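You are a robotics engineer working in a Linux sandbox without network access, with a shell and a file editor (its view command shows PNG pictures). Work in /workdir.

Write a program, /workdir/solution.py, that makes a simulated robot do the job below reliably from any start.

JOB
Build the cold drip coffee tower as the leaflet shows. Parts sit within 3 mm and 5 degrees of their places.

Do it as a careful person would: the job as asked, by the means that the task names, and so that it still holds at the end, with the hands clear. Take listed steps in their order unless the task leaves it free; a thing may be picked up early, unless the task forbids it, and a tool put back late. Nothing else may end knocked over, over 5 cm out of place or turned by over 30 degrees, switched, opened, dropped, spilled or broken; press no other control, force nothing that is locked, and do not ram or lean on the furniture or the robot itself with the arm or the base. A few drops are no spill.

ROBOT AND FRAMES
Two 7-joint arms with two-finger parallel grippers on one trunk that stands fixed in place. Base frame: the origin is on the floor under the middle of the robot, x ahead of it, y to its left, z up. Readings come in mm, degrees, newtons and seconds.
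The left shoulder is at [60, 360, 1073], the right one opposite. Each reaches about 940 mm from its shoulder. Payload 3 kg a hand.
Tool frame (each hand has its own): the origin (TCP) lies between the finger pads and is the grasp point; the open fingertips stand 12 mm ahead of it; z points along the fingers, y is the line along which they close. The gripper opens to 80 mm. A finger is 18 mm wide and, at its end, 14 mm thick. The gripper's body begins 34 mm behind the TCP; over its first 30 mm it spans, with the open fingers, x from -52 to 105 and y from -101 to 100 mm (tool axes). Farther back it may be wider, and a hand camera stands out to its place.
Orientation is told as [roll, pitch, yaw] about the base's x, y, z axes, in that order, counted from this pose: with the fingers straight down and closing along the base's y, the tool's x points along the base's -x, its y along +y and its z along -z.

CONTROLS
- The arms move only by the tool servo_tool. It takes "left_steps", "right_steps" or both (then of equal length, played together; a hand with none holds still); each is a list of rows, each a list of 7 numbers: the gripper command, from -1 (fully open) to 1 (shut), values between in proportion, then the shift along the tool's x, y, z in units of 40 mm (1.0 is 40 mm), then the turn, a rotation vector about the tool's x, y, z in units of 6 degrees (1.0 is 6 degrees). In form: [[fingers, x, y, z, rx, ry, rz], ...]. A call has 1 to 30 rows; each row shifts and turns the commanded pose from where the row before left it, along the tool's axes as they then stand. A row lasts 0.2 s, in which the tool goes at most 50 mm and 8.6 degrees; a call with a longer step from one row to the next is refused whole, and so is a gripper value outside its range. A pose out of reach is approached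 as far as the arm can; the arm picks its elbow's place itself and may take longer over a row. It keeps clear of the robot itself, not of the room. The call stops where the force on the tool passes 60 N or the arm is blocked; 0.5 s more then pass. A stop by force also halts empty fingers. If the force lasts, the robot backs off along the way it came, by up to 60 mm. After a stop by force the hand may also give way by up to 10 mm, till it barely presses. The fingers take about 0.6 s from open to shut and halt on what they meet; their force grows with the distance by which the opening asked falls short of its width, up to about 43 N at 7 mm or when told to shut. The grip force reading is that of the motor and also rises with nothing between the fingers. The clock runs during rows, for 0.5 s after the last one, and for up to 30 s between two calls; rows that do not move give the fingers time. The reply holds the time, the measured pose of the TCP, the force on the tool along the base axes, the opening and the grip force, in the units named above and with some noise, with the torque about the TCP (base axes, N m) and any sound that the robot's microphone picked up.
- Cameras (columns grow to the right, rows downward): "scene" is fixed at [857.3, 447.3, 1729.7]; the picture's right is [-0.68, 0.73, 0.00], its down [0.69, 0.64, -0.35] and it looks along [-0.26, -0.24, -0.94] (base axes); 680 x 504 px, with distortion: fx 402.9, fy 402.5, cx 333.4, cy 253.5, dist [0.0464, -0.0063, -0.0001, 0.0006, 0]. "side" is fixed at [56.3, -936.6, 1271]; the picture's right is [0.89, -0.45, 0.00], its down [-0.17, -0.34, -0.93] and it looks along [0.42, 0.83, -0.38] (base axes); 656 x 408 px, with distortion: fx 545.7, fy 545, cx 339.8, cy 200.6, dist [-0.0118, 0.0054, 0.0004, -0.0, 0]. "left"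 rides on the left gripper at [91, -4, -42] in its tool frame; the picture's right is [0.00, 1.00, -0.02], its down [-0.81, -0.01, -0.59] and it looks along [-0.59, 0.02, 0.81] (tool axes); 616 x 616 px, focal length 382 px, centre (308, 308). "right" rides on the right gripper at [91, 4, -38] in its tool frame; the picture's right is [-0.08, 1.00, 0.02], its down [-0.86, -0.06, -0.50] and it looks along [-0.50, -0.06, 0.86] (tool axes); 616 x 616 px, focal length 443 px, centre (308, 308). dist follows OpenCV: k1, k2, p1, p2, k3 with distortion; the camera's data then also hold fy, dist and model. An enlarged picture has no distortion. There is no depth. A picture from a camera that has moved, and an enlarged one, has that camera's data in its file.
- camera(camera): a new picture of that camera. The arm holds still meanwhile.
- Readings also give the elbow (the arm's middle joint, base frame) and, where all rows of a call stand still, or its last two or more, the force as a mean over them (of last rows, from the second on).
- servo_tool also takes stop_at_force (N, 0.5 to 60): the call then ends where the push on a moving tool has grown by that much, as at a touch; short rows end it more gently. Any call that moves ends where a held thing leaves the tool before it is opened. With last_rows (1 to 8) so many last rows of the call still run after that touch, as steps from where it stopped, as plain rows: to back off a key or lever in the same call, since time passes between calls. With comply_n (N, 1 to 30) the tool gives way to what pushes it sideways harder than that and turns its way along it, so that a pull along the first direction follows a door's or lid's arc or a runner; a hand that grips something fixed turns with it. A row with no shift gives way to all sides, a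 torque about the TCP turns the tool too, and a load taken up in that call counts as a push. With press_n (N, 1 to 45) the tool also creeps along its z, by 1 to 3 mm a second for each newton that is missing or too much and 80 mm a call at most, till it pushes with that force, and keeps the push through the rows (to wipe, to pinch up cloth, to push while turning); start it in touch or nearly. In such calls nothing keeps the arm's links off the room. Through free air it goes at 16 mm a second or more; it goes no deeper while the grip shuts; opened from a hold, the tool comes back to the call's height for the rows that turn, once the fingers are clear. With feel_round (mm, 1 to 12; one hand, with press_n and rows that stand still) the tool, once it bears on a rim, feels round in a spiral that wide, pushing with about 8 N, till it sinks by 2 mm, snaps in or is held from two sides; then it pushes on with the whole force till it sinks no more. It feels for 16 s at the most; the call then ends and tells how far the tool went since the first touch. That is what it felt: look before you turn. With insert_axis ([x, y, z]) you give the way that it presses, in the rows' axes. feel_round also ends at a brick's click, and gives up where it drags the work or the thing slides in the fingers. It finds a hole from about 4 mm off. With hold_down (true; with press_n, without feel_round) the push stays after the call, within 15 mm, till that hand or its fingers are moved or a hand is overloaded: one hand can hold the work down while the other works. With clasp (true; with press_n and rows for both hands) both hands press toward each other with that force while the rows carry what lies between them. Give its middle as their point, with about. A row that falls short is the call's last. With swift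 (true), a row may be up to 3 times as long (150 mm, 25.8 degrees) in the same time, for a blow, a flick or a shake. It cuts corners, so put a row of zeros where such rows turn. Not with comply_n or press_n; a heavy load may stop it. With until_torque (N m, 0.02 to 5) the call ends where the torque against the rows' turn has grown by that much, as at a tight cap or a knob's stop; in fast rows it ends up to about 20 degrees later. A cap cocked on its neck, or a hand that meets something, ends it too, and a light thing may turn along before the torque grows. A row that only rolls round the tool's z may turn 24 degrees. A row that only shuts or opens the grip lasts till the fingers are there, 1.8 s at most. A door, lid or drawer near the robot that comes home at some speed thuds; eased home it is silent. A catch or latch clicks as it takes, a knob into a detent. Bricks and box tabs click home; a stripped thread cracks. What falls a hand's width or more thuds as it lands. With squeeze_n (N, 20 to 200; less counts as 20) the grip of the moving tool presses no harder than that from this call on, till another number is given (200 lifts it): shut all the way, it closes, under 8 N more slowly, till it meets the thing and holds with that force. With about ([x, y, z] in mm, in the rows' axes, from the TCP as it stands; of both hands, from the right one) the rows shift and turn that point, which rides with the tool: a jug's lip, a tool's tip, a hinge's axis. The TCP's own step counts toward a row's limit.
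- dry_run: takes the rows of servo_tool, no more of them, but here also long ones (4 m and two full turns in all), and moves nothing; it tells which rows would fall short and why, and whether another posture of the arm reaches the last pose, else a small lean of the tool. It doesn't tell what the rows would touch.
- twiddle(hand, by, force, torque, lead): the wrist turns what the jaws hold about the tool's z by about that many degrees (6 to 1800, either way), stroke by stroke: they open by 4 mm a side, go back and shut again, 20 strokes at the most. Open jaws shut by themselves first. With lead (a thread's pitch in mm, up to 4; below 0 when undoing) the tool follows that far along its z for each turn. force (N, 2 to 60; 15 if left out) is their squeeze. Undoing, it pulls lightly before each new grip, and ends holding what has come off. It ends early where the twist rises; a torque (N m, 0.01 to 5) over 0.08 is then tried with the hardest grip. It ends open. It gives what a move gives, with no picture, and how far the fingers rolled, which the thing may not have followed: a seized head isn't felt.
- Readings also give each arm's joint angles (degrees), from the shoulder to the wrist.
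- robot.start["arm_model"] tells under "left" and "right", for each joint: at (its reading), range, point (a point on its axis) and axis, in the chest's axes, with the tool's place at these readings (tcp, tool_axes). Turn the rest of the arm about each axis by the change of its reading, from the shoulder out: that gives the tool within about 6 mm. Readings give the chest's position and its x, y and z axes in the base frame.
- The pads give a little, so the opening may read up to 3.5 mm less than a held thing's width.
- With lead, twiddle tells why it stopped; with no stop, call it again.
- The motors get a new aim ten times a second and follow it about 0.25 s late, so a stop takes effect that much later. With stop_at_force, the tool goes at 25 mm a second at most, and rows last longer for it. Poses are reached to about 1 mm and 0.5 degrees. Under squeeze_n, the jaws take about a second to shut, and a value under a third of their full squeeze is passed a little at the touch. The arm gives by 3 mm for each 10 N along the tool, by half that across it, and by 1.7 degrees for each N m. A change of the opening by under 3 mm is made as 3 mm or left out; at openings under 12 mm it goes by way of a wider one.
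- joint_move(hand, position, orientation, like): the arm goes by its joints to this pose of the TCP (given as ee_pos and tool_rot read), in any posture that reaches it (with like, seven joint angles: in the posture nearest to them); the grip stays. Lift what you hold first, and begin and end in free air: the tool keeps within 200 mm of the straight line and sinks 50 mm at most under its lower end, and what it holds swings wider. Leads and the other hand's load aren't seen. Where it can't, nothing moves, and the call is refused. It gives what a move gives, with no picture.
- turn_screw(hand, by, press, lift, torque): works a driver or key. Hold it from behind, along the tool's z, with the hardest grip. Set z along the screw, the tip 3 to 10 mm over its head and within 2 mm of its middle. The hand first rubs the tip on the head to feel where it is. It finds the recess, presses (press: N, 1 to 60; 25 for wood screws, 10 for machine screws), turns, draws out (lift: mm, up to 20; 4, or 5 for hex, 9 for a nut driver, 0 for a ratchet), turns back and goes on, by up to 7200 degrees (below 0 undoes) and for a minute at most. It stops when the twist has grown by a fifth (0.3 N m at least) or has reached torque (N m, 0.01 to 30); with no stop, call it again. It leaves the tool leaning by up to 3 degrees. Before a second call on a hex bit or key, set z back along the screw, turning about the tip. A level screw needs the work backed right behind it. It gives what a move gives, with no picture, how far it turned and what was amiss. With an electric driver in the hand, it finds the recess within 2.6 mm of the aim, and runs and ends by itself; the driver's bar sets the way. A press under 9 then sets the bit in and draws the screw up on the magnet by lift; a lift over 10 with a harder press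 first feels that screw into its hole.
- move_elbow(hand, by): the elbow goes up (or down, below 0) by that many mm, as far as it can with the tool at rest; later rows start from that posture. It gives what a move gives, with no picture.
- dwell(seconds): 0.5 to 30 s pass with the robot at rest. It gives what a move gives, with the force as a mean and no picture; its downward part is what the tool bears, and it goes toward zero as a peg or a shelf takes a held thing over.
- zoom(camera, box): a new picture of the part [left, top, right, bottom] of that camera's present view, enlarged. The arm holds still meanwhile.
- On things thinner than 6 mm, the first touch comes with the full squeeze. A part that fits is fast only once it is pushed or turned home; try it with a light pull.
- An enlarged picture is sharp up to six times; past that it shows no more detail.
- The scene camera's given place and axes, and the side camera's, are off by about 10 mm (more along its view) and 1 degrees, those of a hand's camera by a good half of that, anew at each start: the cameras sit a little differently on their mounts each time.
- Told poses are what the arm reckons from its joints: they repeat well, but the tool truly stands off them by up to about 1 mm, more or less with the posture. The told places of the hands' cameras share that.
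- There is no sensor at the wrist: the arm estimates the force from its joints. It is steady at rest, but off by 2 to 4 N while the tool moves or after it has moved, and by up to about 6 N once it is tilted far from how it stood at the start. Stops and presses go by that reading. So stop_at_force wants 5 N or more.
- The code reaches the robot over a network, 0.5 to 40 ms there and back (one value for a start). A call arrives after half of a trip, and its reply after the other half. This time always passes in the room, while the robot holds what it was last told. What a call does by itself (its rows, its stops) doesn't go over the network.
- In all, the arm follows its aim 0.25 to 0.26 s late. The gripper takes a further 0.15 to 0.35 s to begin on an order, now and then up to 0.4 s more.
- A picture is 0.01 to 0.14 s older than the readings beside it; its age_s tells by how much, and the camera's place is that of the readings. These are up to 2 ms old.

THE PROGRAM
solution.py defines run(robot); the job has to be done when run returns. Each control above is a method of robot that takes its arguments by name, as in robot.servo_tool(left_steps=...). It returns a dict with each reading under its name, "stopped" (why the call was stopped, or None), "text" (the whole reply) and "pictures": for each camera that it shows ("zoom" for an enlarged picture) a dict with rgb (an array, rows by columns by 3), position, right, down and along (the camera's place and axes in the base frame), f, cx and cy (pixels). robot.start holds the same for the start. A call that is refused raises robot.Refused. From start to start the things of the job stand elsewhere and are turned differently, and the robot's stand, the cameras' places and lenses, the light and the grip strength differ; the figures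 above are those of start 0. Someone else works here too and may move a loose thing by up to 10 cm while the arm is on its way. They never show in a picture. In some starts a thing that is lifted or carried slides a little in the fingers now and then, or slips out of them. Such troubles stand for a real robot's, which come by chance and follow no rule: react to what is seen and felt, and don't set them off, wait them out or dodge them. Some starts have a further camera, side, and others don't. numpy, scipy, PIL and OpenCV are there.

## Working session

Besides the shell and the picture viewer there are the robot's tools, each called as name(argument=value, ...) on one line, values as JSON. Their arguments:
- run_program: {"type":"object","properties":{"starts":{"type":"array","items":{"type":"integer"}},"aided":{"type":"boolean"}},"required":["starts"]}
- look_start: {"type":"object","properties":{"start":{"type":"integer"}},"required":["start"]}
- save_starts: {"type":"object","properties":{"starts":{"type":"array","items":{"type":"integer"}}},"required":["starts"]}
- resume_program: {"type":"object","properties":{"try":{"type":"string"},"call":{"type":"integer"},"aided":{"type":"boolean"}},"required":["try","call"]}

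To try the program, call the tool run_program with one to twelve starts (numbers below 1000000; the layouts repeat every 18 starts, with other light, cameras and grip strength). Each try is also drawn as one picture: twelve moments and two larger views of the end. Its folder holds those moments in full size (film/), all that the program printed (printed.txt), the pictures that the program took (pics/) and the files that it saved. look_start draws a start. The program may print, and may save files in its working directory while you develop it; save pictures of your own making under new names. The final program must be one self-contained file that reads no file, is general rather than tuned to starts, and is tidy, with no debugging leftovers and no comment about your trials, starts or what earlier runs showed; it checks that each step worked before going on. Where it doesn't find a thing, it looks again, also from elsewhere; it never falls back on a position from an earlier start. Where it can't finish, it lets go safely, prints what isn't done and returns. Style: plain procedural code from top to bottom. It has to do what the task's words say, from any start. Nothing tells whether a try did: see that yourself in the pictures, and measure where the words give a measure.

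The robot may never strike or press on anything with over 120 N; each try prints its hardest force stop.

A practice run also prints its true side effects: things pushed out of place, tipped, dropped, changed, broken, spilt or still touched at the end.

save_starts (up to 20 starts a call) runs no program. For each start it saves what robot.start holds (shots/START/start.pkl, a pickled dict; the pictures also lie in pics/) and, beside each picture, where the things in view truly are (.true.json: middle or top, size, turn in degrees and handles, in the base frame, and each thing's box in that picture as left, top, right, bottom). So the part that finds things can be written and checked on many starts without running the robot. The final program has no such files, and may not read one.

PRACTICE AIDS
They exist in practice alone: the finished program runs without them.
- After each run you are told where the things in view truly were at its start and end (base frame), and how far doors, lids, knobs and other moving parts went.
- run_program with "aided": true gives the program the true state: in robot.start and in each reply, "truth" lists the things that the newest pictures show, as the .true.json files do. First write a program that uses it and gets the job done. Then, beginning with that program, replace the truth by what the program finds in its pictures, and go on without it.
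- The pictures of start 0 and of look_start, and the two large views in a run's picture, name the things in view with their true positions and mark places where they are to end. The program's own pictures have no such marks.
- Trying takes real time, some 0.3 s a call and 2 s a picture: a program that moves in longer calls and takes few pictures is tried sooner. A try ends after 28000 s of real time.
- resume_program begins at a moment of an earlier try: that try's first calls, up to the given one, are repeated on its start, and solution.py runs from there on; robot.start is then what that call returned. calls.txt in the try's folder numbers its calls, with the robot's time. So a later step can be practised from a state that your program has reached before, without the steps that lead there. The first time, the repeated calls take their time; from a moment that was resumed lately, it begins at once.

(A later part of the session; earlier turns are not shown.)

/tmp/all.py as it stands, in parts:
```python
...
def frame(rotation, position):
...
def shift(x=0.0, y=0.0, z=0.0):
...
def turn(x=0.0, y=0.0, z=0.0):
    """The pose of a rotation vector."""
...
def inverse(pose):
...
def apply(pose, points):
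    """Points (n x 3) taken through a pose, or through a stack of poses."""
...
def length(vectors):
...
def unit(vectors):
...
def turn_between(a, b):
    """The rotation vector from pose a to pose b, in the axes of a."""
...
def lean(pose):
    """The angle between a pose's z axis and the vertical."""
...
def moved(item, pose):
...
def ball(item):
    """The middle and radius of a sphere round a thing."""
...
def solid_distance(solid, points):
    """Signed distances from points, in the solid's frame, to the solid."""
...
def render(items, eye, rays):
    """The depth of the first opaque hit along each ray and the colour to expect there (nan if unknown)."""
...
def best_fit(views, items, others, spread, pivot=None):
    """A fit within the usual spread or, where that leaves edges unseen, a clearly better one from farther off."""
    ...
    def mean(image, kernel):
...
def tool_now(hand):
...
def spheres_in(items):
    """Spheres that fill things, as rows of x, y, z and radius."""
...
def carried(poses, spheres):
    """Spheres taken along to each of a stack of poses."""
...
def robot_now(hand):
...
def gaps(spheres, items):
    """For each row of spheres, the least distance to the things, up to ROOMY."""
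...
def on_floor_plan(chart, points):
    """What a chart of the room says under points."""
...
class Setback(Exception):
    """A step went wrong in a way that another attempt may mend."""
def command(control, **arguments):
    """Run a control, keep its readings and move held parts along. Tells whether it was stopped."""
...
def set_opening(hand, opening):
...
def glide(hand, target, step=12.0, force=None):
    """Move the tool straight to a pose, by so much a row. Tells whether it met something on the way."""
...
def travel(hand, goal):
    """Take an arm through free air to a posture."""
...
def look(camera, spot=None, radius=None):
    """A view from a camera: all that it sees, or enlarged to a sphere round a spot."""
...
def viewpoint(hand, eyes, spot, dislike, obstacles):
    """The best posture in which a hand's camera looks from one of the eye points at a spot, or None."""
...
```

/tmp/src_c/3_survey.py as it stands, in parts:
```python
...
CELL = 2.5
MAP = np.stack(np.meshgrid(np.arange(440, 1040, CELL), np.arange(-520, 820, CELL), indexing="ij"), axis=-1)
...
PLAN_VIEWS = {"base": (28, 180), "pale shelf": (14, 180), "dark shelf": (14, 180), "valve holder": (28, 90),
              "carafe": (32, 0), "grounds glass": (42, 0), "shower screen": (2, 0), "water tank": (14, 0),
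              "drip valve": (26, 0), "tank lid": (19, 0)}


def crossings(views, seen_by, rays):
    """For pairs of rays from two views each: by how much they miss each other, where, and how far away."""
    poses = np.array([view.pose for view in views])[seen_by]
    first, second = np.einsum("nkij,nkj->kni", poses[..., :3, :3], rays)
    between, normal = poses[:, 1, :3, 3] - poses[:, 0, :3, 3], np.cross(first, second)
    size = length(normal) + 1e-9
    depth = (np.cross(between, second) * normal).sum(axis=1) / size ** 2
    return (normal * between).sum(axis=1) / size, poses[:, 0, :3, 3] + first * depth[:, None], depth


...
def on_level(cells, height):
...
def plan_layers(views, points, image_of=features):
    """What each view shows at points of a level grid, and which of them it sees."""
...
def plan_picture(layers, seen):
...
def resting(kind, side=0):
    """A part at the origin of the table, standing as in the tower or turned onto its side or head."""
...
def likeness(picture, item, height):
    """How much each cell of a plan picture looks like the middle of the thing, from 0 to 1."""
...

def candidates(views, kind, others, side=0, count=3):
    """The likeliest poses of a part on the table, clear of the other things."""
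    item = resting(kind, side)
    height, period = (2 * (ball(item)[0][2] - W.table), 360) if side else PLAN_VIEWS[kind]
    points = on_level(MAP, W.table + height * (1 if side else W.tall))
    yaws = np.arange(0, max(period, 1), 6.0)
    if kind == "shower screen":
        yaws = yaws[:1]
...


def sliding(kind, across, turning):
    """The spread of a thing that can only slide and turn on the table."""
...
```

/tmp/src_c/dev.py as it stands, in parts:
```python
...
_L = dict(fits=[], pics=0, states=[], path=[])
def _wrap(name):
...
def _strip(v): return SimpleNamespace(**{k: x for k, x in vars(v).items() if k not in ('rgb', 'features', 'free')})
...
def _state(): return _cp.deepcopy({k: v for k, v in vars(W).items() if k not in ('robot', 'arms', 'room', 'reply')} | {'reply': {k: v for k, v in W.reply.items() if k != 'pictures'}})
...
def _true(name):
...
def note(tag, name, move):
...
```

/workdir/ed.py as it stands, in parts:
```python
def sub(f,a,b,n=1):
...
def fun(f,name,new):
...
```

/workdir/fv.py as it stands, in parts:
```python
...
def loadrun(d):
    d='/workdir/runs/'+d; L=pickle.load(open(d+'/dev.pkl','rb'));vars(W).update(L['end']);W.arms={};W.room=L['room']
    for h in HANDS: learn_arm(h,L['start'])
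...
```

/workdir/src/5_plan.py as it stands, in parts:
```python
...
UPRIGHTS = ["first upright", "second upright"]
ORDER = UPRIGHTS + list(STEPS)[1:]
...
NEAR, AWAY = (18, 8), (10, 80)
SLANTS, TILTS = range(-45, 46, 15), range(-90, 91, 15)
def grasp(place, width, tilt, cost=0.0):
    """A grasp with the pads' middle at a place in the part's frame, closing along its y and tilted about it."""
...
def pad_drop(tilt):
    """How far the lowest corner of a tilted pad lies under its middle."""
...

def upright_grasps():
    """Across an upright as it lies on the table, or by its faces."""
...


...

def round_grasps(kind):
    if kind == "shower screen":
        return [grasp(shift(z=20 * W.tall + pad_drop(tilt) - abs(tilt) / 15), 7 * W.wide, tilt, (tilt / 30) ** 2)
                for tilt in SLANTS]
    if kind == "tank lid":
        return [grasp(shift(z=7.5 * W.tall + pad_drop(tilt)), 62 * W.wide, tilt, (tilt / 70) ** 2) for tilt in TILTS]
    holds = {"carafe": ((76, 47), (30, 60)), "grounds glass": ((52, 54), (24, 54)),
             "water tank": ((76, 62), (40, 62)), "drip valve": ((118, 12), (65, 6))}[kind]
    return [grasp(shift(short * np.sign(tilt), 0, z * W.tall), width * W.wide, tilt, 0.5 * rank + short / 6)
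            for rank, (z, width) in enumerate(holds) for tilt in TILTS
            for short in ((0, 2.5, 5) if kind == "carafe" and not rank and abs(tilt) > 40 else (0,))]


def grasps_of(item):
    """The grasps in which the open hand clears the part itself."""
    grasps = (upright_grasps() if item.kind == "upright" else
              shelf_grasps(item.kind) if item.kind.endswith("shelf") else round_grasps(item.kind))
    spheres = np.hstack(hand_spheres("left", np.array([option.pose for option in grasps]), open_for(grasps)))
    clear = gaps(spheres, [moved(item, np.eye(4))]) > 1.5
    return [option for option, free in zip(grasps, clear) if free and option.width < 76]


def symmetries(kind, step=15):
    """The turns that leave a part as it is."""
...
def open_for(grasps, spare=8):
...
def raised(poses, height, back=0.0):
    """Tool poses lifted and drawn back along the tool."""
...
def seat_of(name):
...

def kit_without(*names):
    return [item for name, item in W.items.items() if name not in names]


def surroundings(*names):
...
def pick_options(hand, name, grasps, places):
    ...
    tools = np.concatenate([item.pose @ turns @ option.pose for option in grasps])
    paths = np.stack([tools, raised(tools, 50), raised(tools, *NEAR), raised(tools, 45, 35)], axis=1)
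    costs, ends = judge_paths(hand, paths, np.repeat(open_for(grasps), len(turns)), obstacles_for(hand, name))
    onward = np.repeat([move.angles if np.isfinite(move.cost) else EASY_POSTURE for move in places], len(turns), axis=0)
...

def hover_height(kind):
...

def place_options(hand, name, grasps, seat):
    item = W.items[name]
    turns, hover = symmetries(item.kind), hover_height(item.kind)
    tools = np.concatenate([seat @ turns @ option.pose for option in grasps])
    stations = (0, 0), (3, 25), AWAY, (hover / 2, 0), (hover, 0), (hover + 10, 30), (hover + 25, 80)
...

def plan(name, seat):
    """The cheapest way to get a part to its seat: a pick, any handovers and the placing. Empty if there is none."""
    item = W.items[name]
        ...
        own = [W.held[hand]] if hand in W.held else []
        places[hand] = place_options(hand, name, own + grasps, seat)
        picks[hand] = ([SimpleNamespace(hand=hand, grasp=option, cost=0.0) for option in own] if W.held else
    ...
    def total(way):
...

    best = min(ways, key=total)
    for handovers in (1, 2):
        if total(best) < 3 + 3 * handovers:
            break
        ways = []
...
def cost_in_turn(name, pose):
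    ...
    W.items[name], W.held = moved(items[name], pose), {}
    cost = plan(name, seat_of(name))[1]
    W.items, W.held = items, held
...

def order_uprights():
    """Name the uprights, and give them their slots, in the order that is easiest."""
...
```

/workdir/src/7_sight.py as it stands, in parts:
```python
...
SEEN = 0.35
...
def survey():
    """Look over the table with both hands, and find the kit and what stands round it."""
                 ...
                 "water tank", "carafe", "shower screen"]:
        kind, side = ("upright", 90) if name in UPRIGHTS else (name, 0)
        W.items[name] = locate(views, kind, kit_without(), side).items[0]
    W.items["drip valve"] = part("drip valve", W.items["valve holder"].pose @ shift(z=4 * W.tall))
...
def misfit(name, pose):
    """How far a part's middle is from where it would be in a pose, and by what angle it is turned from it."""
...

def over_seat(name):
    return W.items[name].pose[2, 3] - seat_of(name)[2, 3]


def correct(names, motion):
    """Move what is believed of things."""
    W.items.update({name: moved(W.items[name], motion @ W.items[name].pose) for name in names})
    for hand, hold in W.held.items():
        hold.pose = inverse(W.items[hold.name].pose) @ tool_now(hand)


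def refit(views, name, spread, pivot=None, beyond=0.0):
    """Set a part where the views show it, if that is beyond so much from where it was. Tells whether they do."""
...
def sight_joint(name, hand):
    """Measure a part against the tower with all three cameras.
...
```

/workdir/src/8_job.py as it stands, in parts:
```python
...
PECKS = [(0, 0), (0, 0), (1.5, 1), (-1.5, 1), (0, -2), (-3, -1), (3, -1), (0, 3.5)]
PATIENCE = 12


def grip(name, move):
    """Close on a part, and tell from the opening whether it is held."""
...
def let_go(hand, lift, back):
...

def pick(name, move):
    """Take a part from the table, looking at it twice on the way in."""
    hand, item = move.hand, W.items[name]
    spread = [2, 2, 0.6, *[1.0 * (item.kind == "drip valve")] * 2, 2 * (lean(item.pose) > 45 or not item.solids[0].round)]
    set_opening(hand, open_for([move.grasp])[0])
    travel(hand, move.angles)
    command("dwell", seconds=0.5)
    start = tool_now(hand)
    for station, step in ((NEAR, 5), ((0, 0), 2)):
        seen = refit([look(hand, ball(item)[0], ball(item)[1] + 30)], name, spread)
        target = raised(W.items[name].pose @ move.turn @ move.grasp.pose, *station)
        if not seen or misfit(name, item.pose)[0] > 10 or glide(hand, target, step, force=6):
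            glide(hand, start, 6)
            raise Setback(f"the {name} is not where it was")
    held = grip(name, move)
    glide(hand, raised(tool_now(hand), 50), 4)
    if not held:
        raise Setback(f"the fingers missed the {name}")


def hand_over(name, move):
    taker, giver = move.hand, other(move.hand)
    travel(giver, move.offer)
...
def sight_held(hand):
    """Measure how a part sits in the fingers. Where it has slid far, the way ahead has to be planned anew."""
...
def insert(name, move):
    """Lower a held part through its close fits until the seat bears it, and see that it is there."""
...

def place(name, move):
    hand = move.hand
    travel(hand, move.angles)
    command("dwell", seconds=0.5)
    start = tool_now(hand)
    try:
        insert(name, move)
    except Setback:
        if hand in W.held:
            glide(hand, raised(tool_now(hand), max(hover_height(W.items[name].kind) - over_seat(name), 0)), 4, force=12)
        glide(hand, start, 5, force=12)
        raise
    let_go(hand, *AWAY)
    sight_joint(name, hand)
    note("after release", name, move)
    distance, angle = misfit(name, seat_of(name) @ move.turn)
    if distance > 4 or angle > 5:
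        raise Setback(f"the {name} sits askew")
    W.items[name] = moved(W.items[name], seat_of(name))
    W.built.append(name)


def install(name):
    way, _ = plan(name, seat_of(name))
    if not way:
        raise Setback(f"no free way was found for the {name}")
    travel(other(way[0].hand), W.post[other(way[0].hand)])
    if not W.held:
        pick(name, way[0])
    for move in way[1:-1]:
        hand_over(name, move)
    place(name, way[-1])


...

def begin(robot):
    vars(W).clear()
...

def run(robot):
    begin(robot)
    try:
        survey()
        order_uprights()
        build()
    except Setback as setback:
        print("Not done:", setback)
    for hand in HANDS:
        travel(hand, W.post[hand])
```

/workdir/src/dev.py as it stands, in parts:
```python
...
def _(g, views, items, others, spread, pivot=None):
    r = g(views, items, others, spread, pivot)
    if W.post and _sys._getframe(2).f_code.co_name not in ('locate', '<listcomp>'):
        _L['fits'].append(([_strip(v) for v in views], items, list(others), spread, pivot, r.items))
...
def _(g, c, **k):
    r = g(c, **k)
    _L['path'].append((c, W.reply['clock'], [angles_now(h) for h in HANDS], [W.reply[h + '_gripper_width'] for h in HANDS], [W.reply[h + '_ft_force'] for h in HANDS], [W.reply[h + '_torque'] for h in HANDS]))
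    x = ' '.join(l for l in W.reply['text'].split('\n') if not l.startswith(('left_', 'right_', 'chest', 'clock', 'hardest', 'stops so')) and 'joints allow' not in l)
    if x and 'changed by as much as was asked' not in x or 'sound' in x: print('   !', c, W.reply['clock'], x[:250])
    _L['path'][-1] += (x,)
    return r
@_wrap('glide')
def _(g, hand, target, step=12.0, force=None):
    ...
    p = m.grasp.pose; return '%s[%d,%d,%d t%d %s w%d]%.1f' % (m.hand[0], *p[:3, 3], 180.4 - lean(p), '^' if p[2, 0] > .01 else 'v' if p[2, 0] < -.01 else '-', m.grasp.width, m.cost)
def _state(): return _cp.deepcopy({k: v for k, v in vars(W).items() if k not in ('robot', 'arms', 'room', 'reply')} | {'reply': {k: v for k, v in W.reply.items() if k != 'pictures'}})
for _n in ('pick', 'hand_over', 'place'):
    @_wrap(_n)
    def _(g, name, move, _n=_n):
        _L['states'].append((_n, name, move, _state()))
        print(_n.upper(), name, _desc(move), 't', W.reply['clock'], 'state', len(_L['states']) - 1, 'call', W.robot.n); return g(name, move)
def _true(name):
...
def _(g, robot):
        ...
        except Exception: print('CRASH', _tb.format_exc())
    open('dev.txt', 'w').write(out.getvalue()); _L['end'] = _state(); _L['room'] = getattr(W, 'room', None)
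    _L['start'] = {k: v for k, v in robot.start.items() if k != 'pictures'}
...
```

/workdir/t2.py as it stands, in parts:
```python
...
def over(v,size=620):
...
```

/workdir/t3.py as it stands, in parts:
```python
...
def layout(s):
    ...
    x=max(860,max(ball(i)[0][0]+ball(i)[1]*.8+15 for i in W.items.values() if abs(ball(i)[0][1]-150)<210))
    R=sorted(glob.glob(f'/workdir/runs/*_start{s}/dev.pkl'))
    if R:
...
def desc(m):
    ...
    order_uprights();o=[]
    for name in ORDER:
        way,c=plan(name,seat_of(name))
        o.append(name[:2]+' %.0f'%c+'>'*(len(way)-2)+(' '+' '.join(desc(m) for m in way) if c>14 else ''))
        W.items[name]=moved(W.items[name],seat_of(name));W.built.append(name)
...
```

```bash
cd /workdir && cat > /tmp/e.py <<'EOF'
import sys; sys.path.insert(0,'/workdir')
from ed import *
# ---- resting poses and candidates
sub('3_survey.py','''

def crossings(''','''
# The angles from upright at which a part can rest on the table, the usual one first.
RESTS = {**dict.fromkeys(SHAPES, (0,)), **dict.fromkeys(("carafe", "grounds glass", "water tank"), (0, 90, 180)),
         "upright": (90,), "shower screen": (0, 127), "drip valve": (92,), "tank lid": (0, 180)}


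def crossings(''')
sub('3_survey.py','''              "drip valve": (26, 0), "tank lid": (19, 0)}''','''              "tank lid": (19, 0)}''')
fun('3_survey.py','candidates','''
def candidates(views, kind, others, side=0):
    """The likeliest poses of a part on the table, clear of the other things."""
    item = resting(kind, side)
    height, period = (ball(item)[0][2] - W.table + 5, 360 * (side < 180)) if side else PLAN_VIEWS[kind]
    points = on_level(MAP, W.table + height * (1 if side else W.tall))
    yaws = np.arange(0, max(period, 1), 6.0)
    if kind == "shower screen":
        speckles = cv2.GaussianBlur(plan_picture(*plan_layers(views, points, speckle)), (0, 0), 12 / CELL)
        scores = np.array([speckles] * len(yaws))
    else:
        picture = plan_picture(*plan_layers(views, points))
        scores = np.array([likeness(picture, moved(item, turn(z=yaw) @ item.pose), points[0, 0, 2]) for yaw in yaws])
    floor = on_level(MAP, W.table + 5)
    for other in others:
        near = length(floor - ball(other)[0]) < ball(other)[1] + 20
        local = apply(inverse(other.pose), floor[near])
        scores[:, near] *= np.min([solid_distance(solid, local) for solid in other.solids], axis=0) > 8
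    found, toppled = [], period == 360 and item.solids[0].round
    for _ in range(8 if toppled else 3):
        best, *cell = np.unravel_index(np.argmax(scores), scores.shape)
        found.append(moved(item, shift(*MAP[tuple(cell)]) @ turn(z=yaws[best]) @ item.pose))
        alike = abs((yaws - yaws[best] + 180) % 360 - 180) <= (42 if toppled else 180)
        scores[alike[:, None, None] & (length(MAP - MAP[tuple(cell)]) < 35)] = -1
    return found
''')
fun('3_survey.py','locate','''
def merit(result):
    return result.share * min(result.count, 60)


def locate(views, kind, others, side):
    """The best fit of a part anywhere on the table."""
    spread = [6, 6, 0, 0, 0, 10 if SHAPES[kind][0].round else 4] if side % 180 else sliding(kind, 6, 4)
    return max((fit(views, [item], others, spread) for item in candidates(views, kind, others, side)), key=merit)
''')
sub('7_sight.py','''        kind, side = ("upright", 90) if name in UPRIGHTS else (name, 0)
        W.items[name] = locate(views, kind, kit_without(), side).items[0]''','''        kind = "upright" if name in UPRIGHTS else name
        W.items[name] = locate(views, kind, kit_without(), RESTS[kind][0]).items[0]''')
# ---- grasps
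fun('5_plan.py','upright_grasps','''
def lying_grasps(holds):
    """Across a slim part as it lies on the table. A hold is its place, width, height over the table and cost."""
    return [grasp(shift(z=z * W.tall) @ turn(y=90) @ shift(z=pad_drop(tilt) + 1.2 - height * W.wide) @ turn(z=yaw),
                  width * W.wide, tilt, cost + (tilt / 50) ** 2)
            for z, width, height, cost in holds for yaw in (0, 180) for tilt in SLANTS]


def upright_grasps():
    """Across an upright, or by its faces."""
    across = lying_grasps(((65, 60, 6, 0.4), (95, 60, 6, 0), (135, 34, 6, 1), (195, 34, 6, 3)))
    return across + [grasp(shift(z=z * W.tall) @ turn(z=90), 12 * W.wide, tilt, cost)
                     for z, cost in ((100, 0), (145, 0.5), (205, 1)) for tilt in TILTS[::2]]
''')
fun('5_plan.py','round_grasps','''
def round_grasps(kind):
    """Across a round part, from above or from the side."""
    if kind == "shower screen":
        return [grasp(shift(z=20 * W.tall + pad_drop(tilt) - abs(tilt) / 15), 7 * W.wide, tilt, (tilt / 30) ** 2)
                for tilt in SLANTS]
    if kind == "tank lid":
        return [grasp(shift(z=7.5 * W.tall + pad_drop(tilt)), 62 * W.wide, tilt, (tilt / 70) ** 2) for tilt in TILTS]
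    holds = {"carafe": ((76, 48), (30, 60)), "grounds glass": ((52, 54), (24, 54)),
             "water tank": ((76, 62), (40, 62)), "drip valve": ((118, 12), (65, 6))}[kind]
    grasps = [grasp(shift(short * np.sign(tilt), 0, z * W.tall), width * W.wide, tilt, 0.5 * rank + short / 6)
              for rank, (z, width) in enumerate(holds) for tilt in TILTS
              for short in ((0, 2.5, 5) if kind == "carafe" and not rank and abs(tilt) > 40 else (0,))]
    return grasps + lying_grasps(((118, 12, 6.2, 1), (70, 6, 7.8, 1.5)) if kind == "drip valve" else ())


def overturned_grasps(kind):
    """Across a round part from below, for one that has fallen over."""
    z, width = {"carafe": (14, 60), "grounds glass": (21, 54), "shower screen": (1.5, 45), "water tank": (21, 62),
                "drip valve": (16, 10), "tank lid": (7.5, 62)}[kind]
    return [grasp(shift(z=z * W.tall), width * W.wide, 180 + tilt, 1) for tilt in TILTS]
''')
sub('5_plan.py','''else round_grasps(item.kind))
''','''else round_grasps(item.kind))
    if item.solids[0].round and lean(item.pose) > 60:
        grasps += overturned_grasps(item.kind)
''')
sub('5_plan.py','''def place_options(hand, name, grasps, seat):
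    item = W.items[name]
    turns, hover = symmetries(item.kind), hover_height(item.kind)
''','''def place_options(hand, name, grasps, spot):
    """For each grasp, the best way to put a part into its seat, or down on a spot of the table if one is given."""
    item = W.items[name]
    turns = symmetries(item.kind)
    seat, hover = (seat_of(name), hover_height(item.kind)) if spot is None else (spot, 20)
''')
sub('5_plan.py','''def plan(name, seat):
    """The cheapest way to get a part to its seat: a pick, any handovers and the placing. Empty if there is none."""''','''def plan(name, spot=None):
    """The cheapest way to get a part to its seat or a spot, as a pick, any handovers and the placing, and its cost."""''')
sub('5_plan.py','own + grasps, seat)','own + grasps, spot)')
sub('5_plan.py','cost = plan(name, seat_of(name))[1]','cost = plan(name)[1]')
sub('5_plan.py','''def order_uprights():''','''def free_spots(name):
    """Poses in which a part could rest on the table, the roomiest first."""
    item = resting(W.items[name].kind, RESTS[W.items[name].kind][0])
    poses = np.array([shift(*cell) @ turn(z=W.random.uniform(0, 360)) @ item.pose
                      for cell in W.random.choice(FLOOR_PLAN[W.inward > 30], 500)])
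    spheres = carried(poses, spheres_in([moved(item, np.eye(4))]))
    room = np.minimum(gaps(spheres, surroundings(name)), (on_floor_plan(W.inward, spheres) - spheres[..., 3]).min(axis=1))
    spots = []
    for k in np.argsort(-room):
        if room[k] > 12 and all(length(poses[k, :3, 3] - spot[:3, 3]) > 40 for spot in spots):
            spots.append(poses[k])
    return spots[:14]


def plan_relay(name, cost):
    """A spot on the table by way of which a part is installed for less than this cost, and the way there."""
    best = None, ()
    for onward, spot in sorted(((cost_in_turn(name, spot), spot) for spot in free_spots(name)), key=lambda pair: pair[0]):
        if onward + 4 < cost:
            way, there = plan(name, spot)
            if there + onward + 3 < cost:
                cost, best = there + onward + 3, (spot, way)
    return best


def order_uprights():''')
# ---- job
sub('8_job.py','''def install(name):
    way, _ = plan(name, seat_of(name))
    if not way:
        raise Setback(f"no free way was found for the {name}")
    travel(other(way[0].hand), W.post[other(way[0].hand)])
    if not W.held:
        pick(name, way[0])
    for move in way[1:-1]:
        hand_over(name, move)
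    place(name, way[-1])
''','''def lay_down(name, move, spot):
    hand = move.hand
    travel(hand, move.angles)
    command("dwell", seconds=0.5)
    sight_held(hand)
    target = spot @ move.turn @ W.held[hand].pose
    if glide(hand, raised(target, 30), 5, force=7) or glide(hand, raised(target, 6), 3, force=7):
        glide(hand, raised(tool_now(hand), 50))
        raise Setback(f"there is no room to put the {name} down")
    glide(hand, raised(target, -6), 0.5, force=5)
    let_go(hand, 25, 50)
    W.items[name] = moved(W.items[name], spot)


def fetch(name, way):
    """Get a part into the hand and the grasp in which it is to be placed."""
    if not way:
        raise Setback(f"no free way was found for the {name}")
    travel(other(way[0].hand), W.post[other(way[0].hand)])
    if not W.held:
        pick(name, way[0])
    for move in way[1:-1]:
        hand_over(name, move)


def relay(name, cost):
    """Move a part that is awkward to install from where it is to a better spot. Tells whether it did."""
    spot, way = plan_relay(name, cost) if cost > AWKWARD else (None, ())
    if way:
        fetch(name, way)
        lay_down(name, way[-1], spot)
    return bool(way)


def install(name):
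    way, cost = plan(name)
    if relay(name, cost):
        way, cost = plan(name)
    fetch(name, way)
    place(name, way[-1])


def bring_forward(name):
    """Move a part out early if the tower will stand in the way to it."""
    if W.held:
        relay(name, np.inf)
    elif will_be_shut_in(name):
        relay(name, cost_in_turn(name, W.items[name].pose))
''')
sub('8_job.py','PATIENCE = 12','PATIENCE = 12\nAWKWARD = 12')
EOF
python3 /tmp/e.py; python3 - <<'EOF'
import sys; sys.path.insert(0,'/workdir')
from ed import *
sub('/workdir/t3.py','''    for name in ORDER:
        way,c=plan(name,seat_of(name))
''','''    for name in ORDER[2:]:
        c=cost_in_turn(name,W.items[name].pose)
        if c>AWKWARD:
            spot,way=plan_relay(name,c);o.append('RELAY %s %.0f %d '%(name,c,len(free_spots(name)))+' '.join(desc(m) for m in way))
            if way: o[-1]+=str((W.items[name].pose-b)[:2,3].round())+str((spot-b)[:2,3].round());W.items[name]=moved(W.items[name],spot)
    for name in ORDER:
        way,c=plan(name)
''')
EOF
cd /workdir; export OMP_NUM_THREADS=1; (python3 t3.py 1 4 7 8 15 > /tmp/a.txt 2>&1 & python3 t3.py 10 11 13 16 17 > /tmp/b.txt 2>&1; wait; cat /tmp/a.txt /tmp/b.txt)
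```

```text
1 RELAY shower screen inf 14 r[2,0,29 t45 ^ w6]23.9 r[2,0,29 t45 ^ w6]2.2[ 117. -246.][-164.  -33.]; fi 3; se 4; ca 6; pa 5; gr 2; sh 6; da 4; wa 1; dr 2; ta 3 t 18
4 RELAY shower screen inf 14 r[0,0,34 t15 v w7]8.7 r[0,0,34 t15 v w7]1.4[  88. -312.][-134. -124.]; RELAY water tank inf 14 l[-1,0,86 t30 v w68]0.9 l[-1,0,86 t30 v w68]0.2[113.  34.][-14. 146.]; fi 5; se 7>; ca 2; pa 11>; gr 4; sh 5; da 3; wa 0; dr 2; ta 3 t 22
7 RELAY shower screen 19 14 ; fi 4; se 2; ca 3; pa 7>; gr 2; sh 19 r[-1,0,34 t30 v w7]13.3 r[-1,0,34 t30 v w7]5.4; da 2; wa 1; dr 9; ta 2 t 16
8 RELAY drip valve inf 14 l[6,0,117 t90 ^ w12]1.8 l[6,0,117 t90 ^ w12]0.9[123. -58.][ -40. -174.]; fi 2; se 3; ca 5; pa 7>; gr 2; sh 5; da 2; wa 1; dr 3; ta 6 t 26
15 RELAY pale shelf 13 1 ; fi 2; se 3; ca 3; pa 13>>; gr 2; sh 5; da 1; wa 1; dr 1; ta 2 t 18
10 RELAY grounds glass 23 12 r[0,0,54 t15 v w48]2.6 r[0,0,54 t15 v w48]0.7[  24. -292.][-159. -140.]; fi 10>>; se 7>; ca 7; pa 10>; gr 4; sh 6; da 2; wa 1; dr 2; ta 2 t 37
11 RELAY carafe 14 12 l[-1,0,72 t30 v w43]1.0 l[-1,0,72 t30 v w43]0.3[  74. -117.][-180.   89.]; fi 3; se 2; ca 5; pa 8>; gr 2; sh 6; da 4; wa 1; dr 1; ta 6 t 22
13 RELAY shower screen 17 12 r[0,0,34 t15 ^ w7]3.2 r[0,0,34 t15 ^ w7]0.8[-134. -294.][-109.  -17.]; fi 2; se 5>; ca 4; pa 7>; gr 11>; sh 6; da 6; wa 1; dr 2; ta 3 t 16
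16 RELAY shower screen inf 14 r[-1,0,35 t30 v w6]17.6 r[-1,0,35 t30 v w6]1.8[ 119. -354.][ -40. -134.]; fi 4; se 3; ca 4; pa 12>; gr 3; sh 6; da 1; wa 0; dr 1; ta 3 t 19
17 RELAY shower screen 13 14 ; fi 5; se 3; ca 6; pa 7>; gr 5; sh 13; da 8; wa 2; dr 1; ta 3 t 17
```

```bash
cd /workdir && cat > /tmp/e.py <<'EOF'
import sys; sys.path.insert(0,'/workdir')
from ed import *
fun('7_sight.py','over_seat','')
sub('5_plan.py','''def kit_without(''','''def over_seat(name):
    return W.items[name].pose[2, 3] - seat_of(name)[2, 3]


def on_tower(name):
    """Whether a part is somewhere on the way down into its seat."""
    off = inverse(seat_of(name)) @ W.items[name].pose
    return length(off[:2, 3]) < 12 and -5 < off[2, 3] < hover_height(W.items[name].kind) and lean(off) < 20


def kit_without(''')
sub('5_plan.py','''    paths = np.stack([tools, raised(tools, 50), raised(tools, *NEAR), raised(tools, 45, 35)], axis=1)
''','''    stations = ((0, 0), (3, 25), AWAY) if on_tower(name) else ((0, 0), (50, 0), NEAR, (45, 35))
    paths = np.stack([raised(tools, *station) for station in stations], axis=1)
''')
sub('5_plan.py','''    best = min(ways, key=total)
''','''    best = min(ways, key=total)
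    if on_tower(name) and not W.held:
        return ((best[0], best[0]) if np.isfinite(total(best)) else ()), 0.0
''')
fun('7_sight.py','look_at','''
def stand_back():
    """Take the empty hands to their posts, and open them so that their cameras see past the fingers."""
    for hand in sorted(HANDS, key=lambda hand: -tool_now(hand)[2, 3]):
        if hand not in W.held:
            travel(hand, W.post[hand])
            set_opening(hand, 80)


def look_at(spot, earlier):
    """A view of a spot by an empty hand, from a side from which the earlier views do not show it."""
    hand = max((hand for hand in HANDS if hand not in W.held), key=lambda hand: SIDES[hand] * (spot[1] - 50))
    if not W.held:
        travel(other(hand), W.post[other(hand)])
    eyes = spot + W.random.uniform(260, 340, (300, 1)) * unit(W.random.normal((-0.3, 0, 1), (0.45, 0.55, 0), (300, 3)))
    sides, obstacles = unit(eyes - spot), surroundings() + robot_now(other(hand))
    stale = sum(np.exp(-4 * length(sides - unit(view.pose[:3, 3] - spot)) ** 2) for view in earlier)
    in_front = [item for item in obstacles if length(ball(item)[0] - spot) > 20]
    hidden = np.isfinite(render(in_front, spot + 10 * UP, sides)[0])
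    angles = viewpoint(hand, eyes, spot, lambda places: 4 * stale + 6 * hidden, obstacles)
    if angles is not None:
        travel(hand, angles)
        command("dwell", seconds=0.5)
    return look(hand)
''')
fun('7_sight.py','search','''
def squared(name, item):
    """A part in the pose, of those that look alike, that is nearest to its seat's or has a level y axis."""
    if item.solids[0].round and 20 < lean(item.pose) < 160:
        level = unit(np.cross(UP, item.pose[:3, 2]))
        return moved(item, frame(np.c_[np.cross(level, item.pose[:3, 2]), level, item.pose[:3, 2]], item.pose[:3, 3]))
    return moved(item, min(item.pose @ symmetries(item.kind, 1), key=lambda pose: length(turn_between(seat_of(name), pose))))


def likeliest(views, name, guesses):
    """The best fit of a part near one of the guessed poses or anywhere on the table, perhaps leaning on something."""
    item, others = W.items[name], kit_without(name)
    starts = [locate(views, item.kind, others, side) for side in RESTS[item.kind]]
    starts += [fit(views, [moved(item, pose)], others, [spread] * 6) for pose in guesses for spread in (2, 8)]
    fits = [fit(views, start.items, others, [1.5] * 6) for start in starts]
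    return max(fits, key=merit)


def search(name):
    """Look for a part round where it was last, and then all over the table, until it is clearly seen."""
    item, views = W.items[name], [look("scene")]
    guesses = [item.pose] + [seat_of(name)] * (name in ORDER)
    guesses += [W.items["valve holder"].pose @ shift(z=4 * W.tall)] * (name == "drip valve")
    spots = [ball(item)[0][:2]] * 2 + [W.random.choice(FLOOR_PLAN[W.inward > 0]) for _ in range(5)]
    for spot in spots:
        views.append(look_at(np.r_[spot, W.table + 20], views))
        found = likeliest(views[:1] + views[1:][-3:], name, guesses).items[0]
        views.append(look_at(ball(found)[0], views))
        seen = likeliest(views[:1] + views[-2:], name, guesses + [found.pose])
        if seen.share > 0.5 and seen.count > 60 and length(ball(seen.items[0])[0] - ball(found)[0]) < 80:
            pose = squared(name, seen.items[0]).pose if name in ORDER else seen.items[0].pose
            return correct(W.built if name == "base" else [name], pose @ inverse(item.pose))
    raise Setback(f"the {name} is nowhere to be seen")
''')
sub('7_sight.py','guesses = [item.pose] + [seat_of(name)] * (name in ORDER)','guesses = [item.pose, seat_of(name)] if name in ORDER else [item.pose]')
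s=open('/workdir/src/8_job.py').read()
i=s.index('def bring_forward');j=s.index('def begin')
s=s[:i]+'''def make_way(name):
    """Move a part early if it will be awkward to take once the tower has grown."""
    costs = [cost_in_turn(name, shift(x, y) @ W.items[name].pose) for x, y in ((3, 0), (-2, 3), (-2, -3))]
    if not relay(name, np.inf if W.held else np.mean(costs)) and W.held:
        raise Setback(f"no spot was found for the {name}")


def is_seated(name):
    distance, angle = misfit(name, seat_of(name))
    return distance < 3 and angle < 4


def take_stock(name):
    """After a setback, see where the tower and the part at hand now are."""
    stand_back()
    base = W.items["base"]
    views = [look(camera, ball(base)[0], 200) for camera in (*HANDS, "scene") if camera not in W.held]
    seen = best_fit(views, [W.items[key] for key in W.built], kit_without(*W.built), sliding("base", 3, 2))
    if seen.share > SEEN:
        correct(W.built, seen.items[0].pose @ inverse(base.pose))
    else:
        search("base")
    if not W.held:
        search(name)


def build():
    """Install the parts in the leaflet's order, taking stock and trying again after each setback."""
    tasks, setbacks, unsure = [*itertools.product([make_way], ORDER[4:]), *itertools.product([install], ORDER)], 0, False
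    while tasks:
        task, name = tasks[0]
        try:
            if unsure:
                take_stock(name)
            task(name)
            tasks, unsure = tasks[1:], False
        except Setback as setback:
            print("Setback:", setback)
            setbacks, unsure = setbacks + 1, True
            if setbacks > PATIENCE:
                return


def withdraw():
    """Put down whatever is still held, and take the hands clear."""
    for hand, hold in list(W.held.items()):
        try:
            if not relay(hold.name, np.inf):
                raise Setback(f"no spot was found for the {hold.name}")
        except Setback:
            for holder in list(W.held):
                glide(holder, raised(tool_now(holder), W.table - tool_now(holder)[2, 3]), 3, force=6)
                let_go(holder, 25, 50)
    stand_back()


'''+s[j:]
open('/workdir/src/8_job.py','w').write(s)
fun('8_job.py','install','''
def install(name):
    if W.held or not is_seated(name):
        way, cost = plan(name)
        if relay(name, cost):
            way, cost = plan(name)
        fetch(name, way)
        place(name, way[-1])
    W.items[name] = moved(W.items[name], seat_of(name))
    W.built.append(name)
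''')
fun('8_job.py','place','''
def place(name, move):
    hand = move.hand
    if not on_tower(name):
        travel(hand, move.angles)
        command("dwell", seconds=0.5)
    try:
        insert(name, move)
    except Setback:
        if hand in W.held:
            glide(hand, raised(tool_now(hand), max(hover_height(W.items[name].kind) - over_seat(name), 0)), 4, force=12)
        glide(hand, raised(tool_now(hand), 25, 80), 5, force=12)
        raise
    let_go(hand, *AWAY)
    sight_joint(name, hand)
    note("after release", name, move)
    distance, angle = misfit(name, seat_of(name) @ move.turn)
    if distance > 3.5 or angle > 4:
        raise Setback(f"the {name} sits askew")
''')
fun('8_job.py','pick','''
def pick(name, move):
    """Take a part, looking at it twice on the way in, and lift it unless it is on the tower."""
    hand, item, in_tower = move.hand, W.items[name], on_tower(name)
    leaning = abs(lean(item.pose) - np.array(RESTS[item.kind])).min() > 0.5
    spread = [2, 2, 0.6, leaning, leaning, 2 * (20 < lean(item.pose) < 160 or not item.solids[0].round)]
    set_opening(hand, open_for([move.grasp], 5 if in_tower else 8)[0])
    travel(hand, move.angles)
    command("dwell", seconds=0.5)
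    start = tool_now(hand)
    for station, step in (((3, 25) if in_tower else NEAR, 5), ((0, 0), 2)):
        seen = refit([look(hand, ball(item)[0], ball(item)[1] + 30)], name, spread)
        target = raised(W.items[name].pose @ move.turn @ move.grasp.pose, *station)
        if not seen or misfit(name, item.pose)[0] > 10 or glide(hand, target, step, force=6):
            glide(hand, start, 6)
            raise Setback(f"the {name} is not where it was")
    if not grip(name, move):
        glide(hand, start, 6)
        raise Setback(f"the fingers missed the {name}")
    if not in_tower:
        glide(hand, raised(tool_now(hand), 50), 4)
''')
fun('8_job.py','run','''
def run(robot):
    begin(robot)
    try:
        survey()
        order_uprights()
        build()
        withdraw()
    except Setback as setback:
        print("Setback:", setback)
    missing = [name for name in ORDER if name not in W.built]
    print("Not done: " + ", ".join(missing) if missing else "The tower is built.")
''')
sub('dev.py',"""for _n in ('pick', 'hand_over', 'place'):
    @_wrap(_n)
    def _(g, name, move, _n=_n):""","""for _n in ('pick', 'hand_over', 'place', 'lay_down'):
    @_wrap(_n)
    def _(g, name, move, *a, _n=_n):""")
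sub('dev.py',"'call', W.robot.n); return g(name, move)","'call', W.robot.n); return g(name, move, *a)")
sub('dev.py',"if k not in ('robot', 'arms', 'room', 'reply')","if k not in ('robot', 'arms', 'reply', 'lens', 'inward', 'to_doubt', 'to_clutter')")
sub('dev.py',"_L['room'] = getattr(W, 'room', None)","_L['room'] = {k: getattr(W, k, None) for k in ('inward', 'to_doubt', 'to_clutter', 'lens')}")
sub('/workdir/fv.py',"W.room=L['room']","W.post_aim=getattr(W,'post_aim',{});vars(W).update(L['room'] if isinstance(L['room'],dict) else {})")
sub('dev.py',"""    r = g(c, **k)
    _L['path']""","""    try: return g(c, **k)
    finally: _logc(c)
def _logc(c):
    _L['path']""")
sub('dev.py',"""    _L['path'][-1] += (x,)
    return r
""","""    _L['path'][-1] += (x,)
""")
sub('dev.py',"not in ('locate', '<listcomp>'):","not in ('locate', '<listcomp>', '<genexpr>') or _sys._getframe(3).f_code.co_name == 'sight_joint':")
open('/workdir/src/dev.py','a').write('''
@_wrap('feel_down')
def _(g, hand):
    a = tool_now(hand); g(hand); print('   FEEL', (tool_now(hand) - a)[:3, 3], W.reply['clock'])
@_wrap('likeliest')
def _(g, views, name, guesses):
    _L.setdefault('searches', []).append(([_strip(v) for v in views], name, guesses, _state(), _L.get('truth')))
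    r = g(views, name, guesses); t = _true(name)
    print('   LIKELIEST#%d' % (len(_L['searches']) - 1), name, [v.camera[0] + str(v.n) for v in views], 'sh %.2f n %d' % (r.share, r.count), ball(r.items[0])[0], 'lean %.0f' % lean(r.items[0].pose), t and (t['centre'], t['tilt'])); return r
''')
EOF
python3 /tmp/e.py; python3 --version; ./build.sh; python3 -m pyflakes solution.py 2>&1 | head
```

```text
Python 3.13.15
1986 solution.py
python3.13: No module named pyflakes
```

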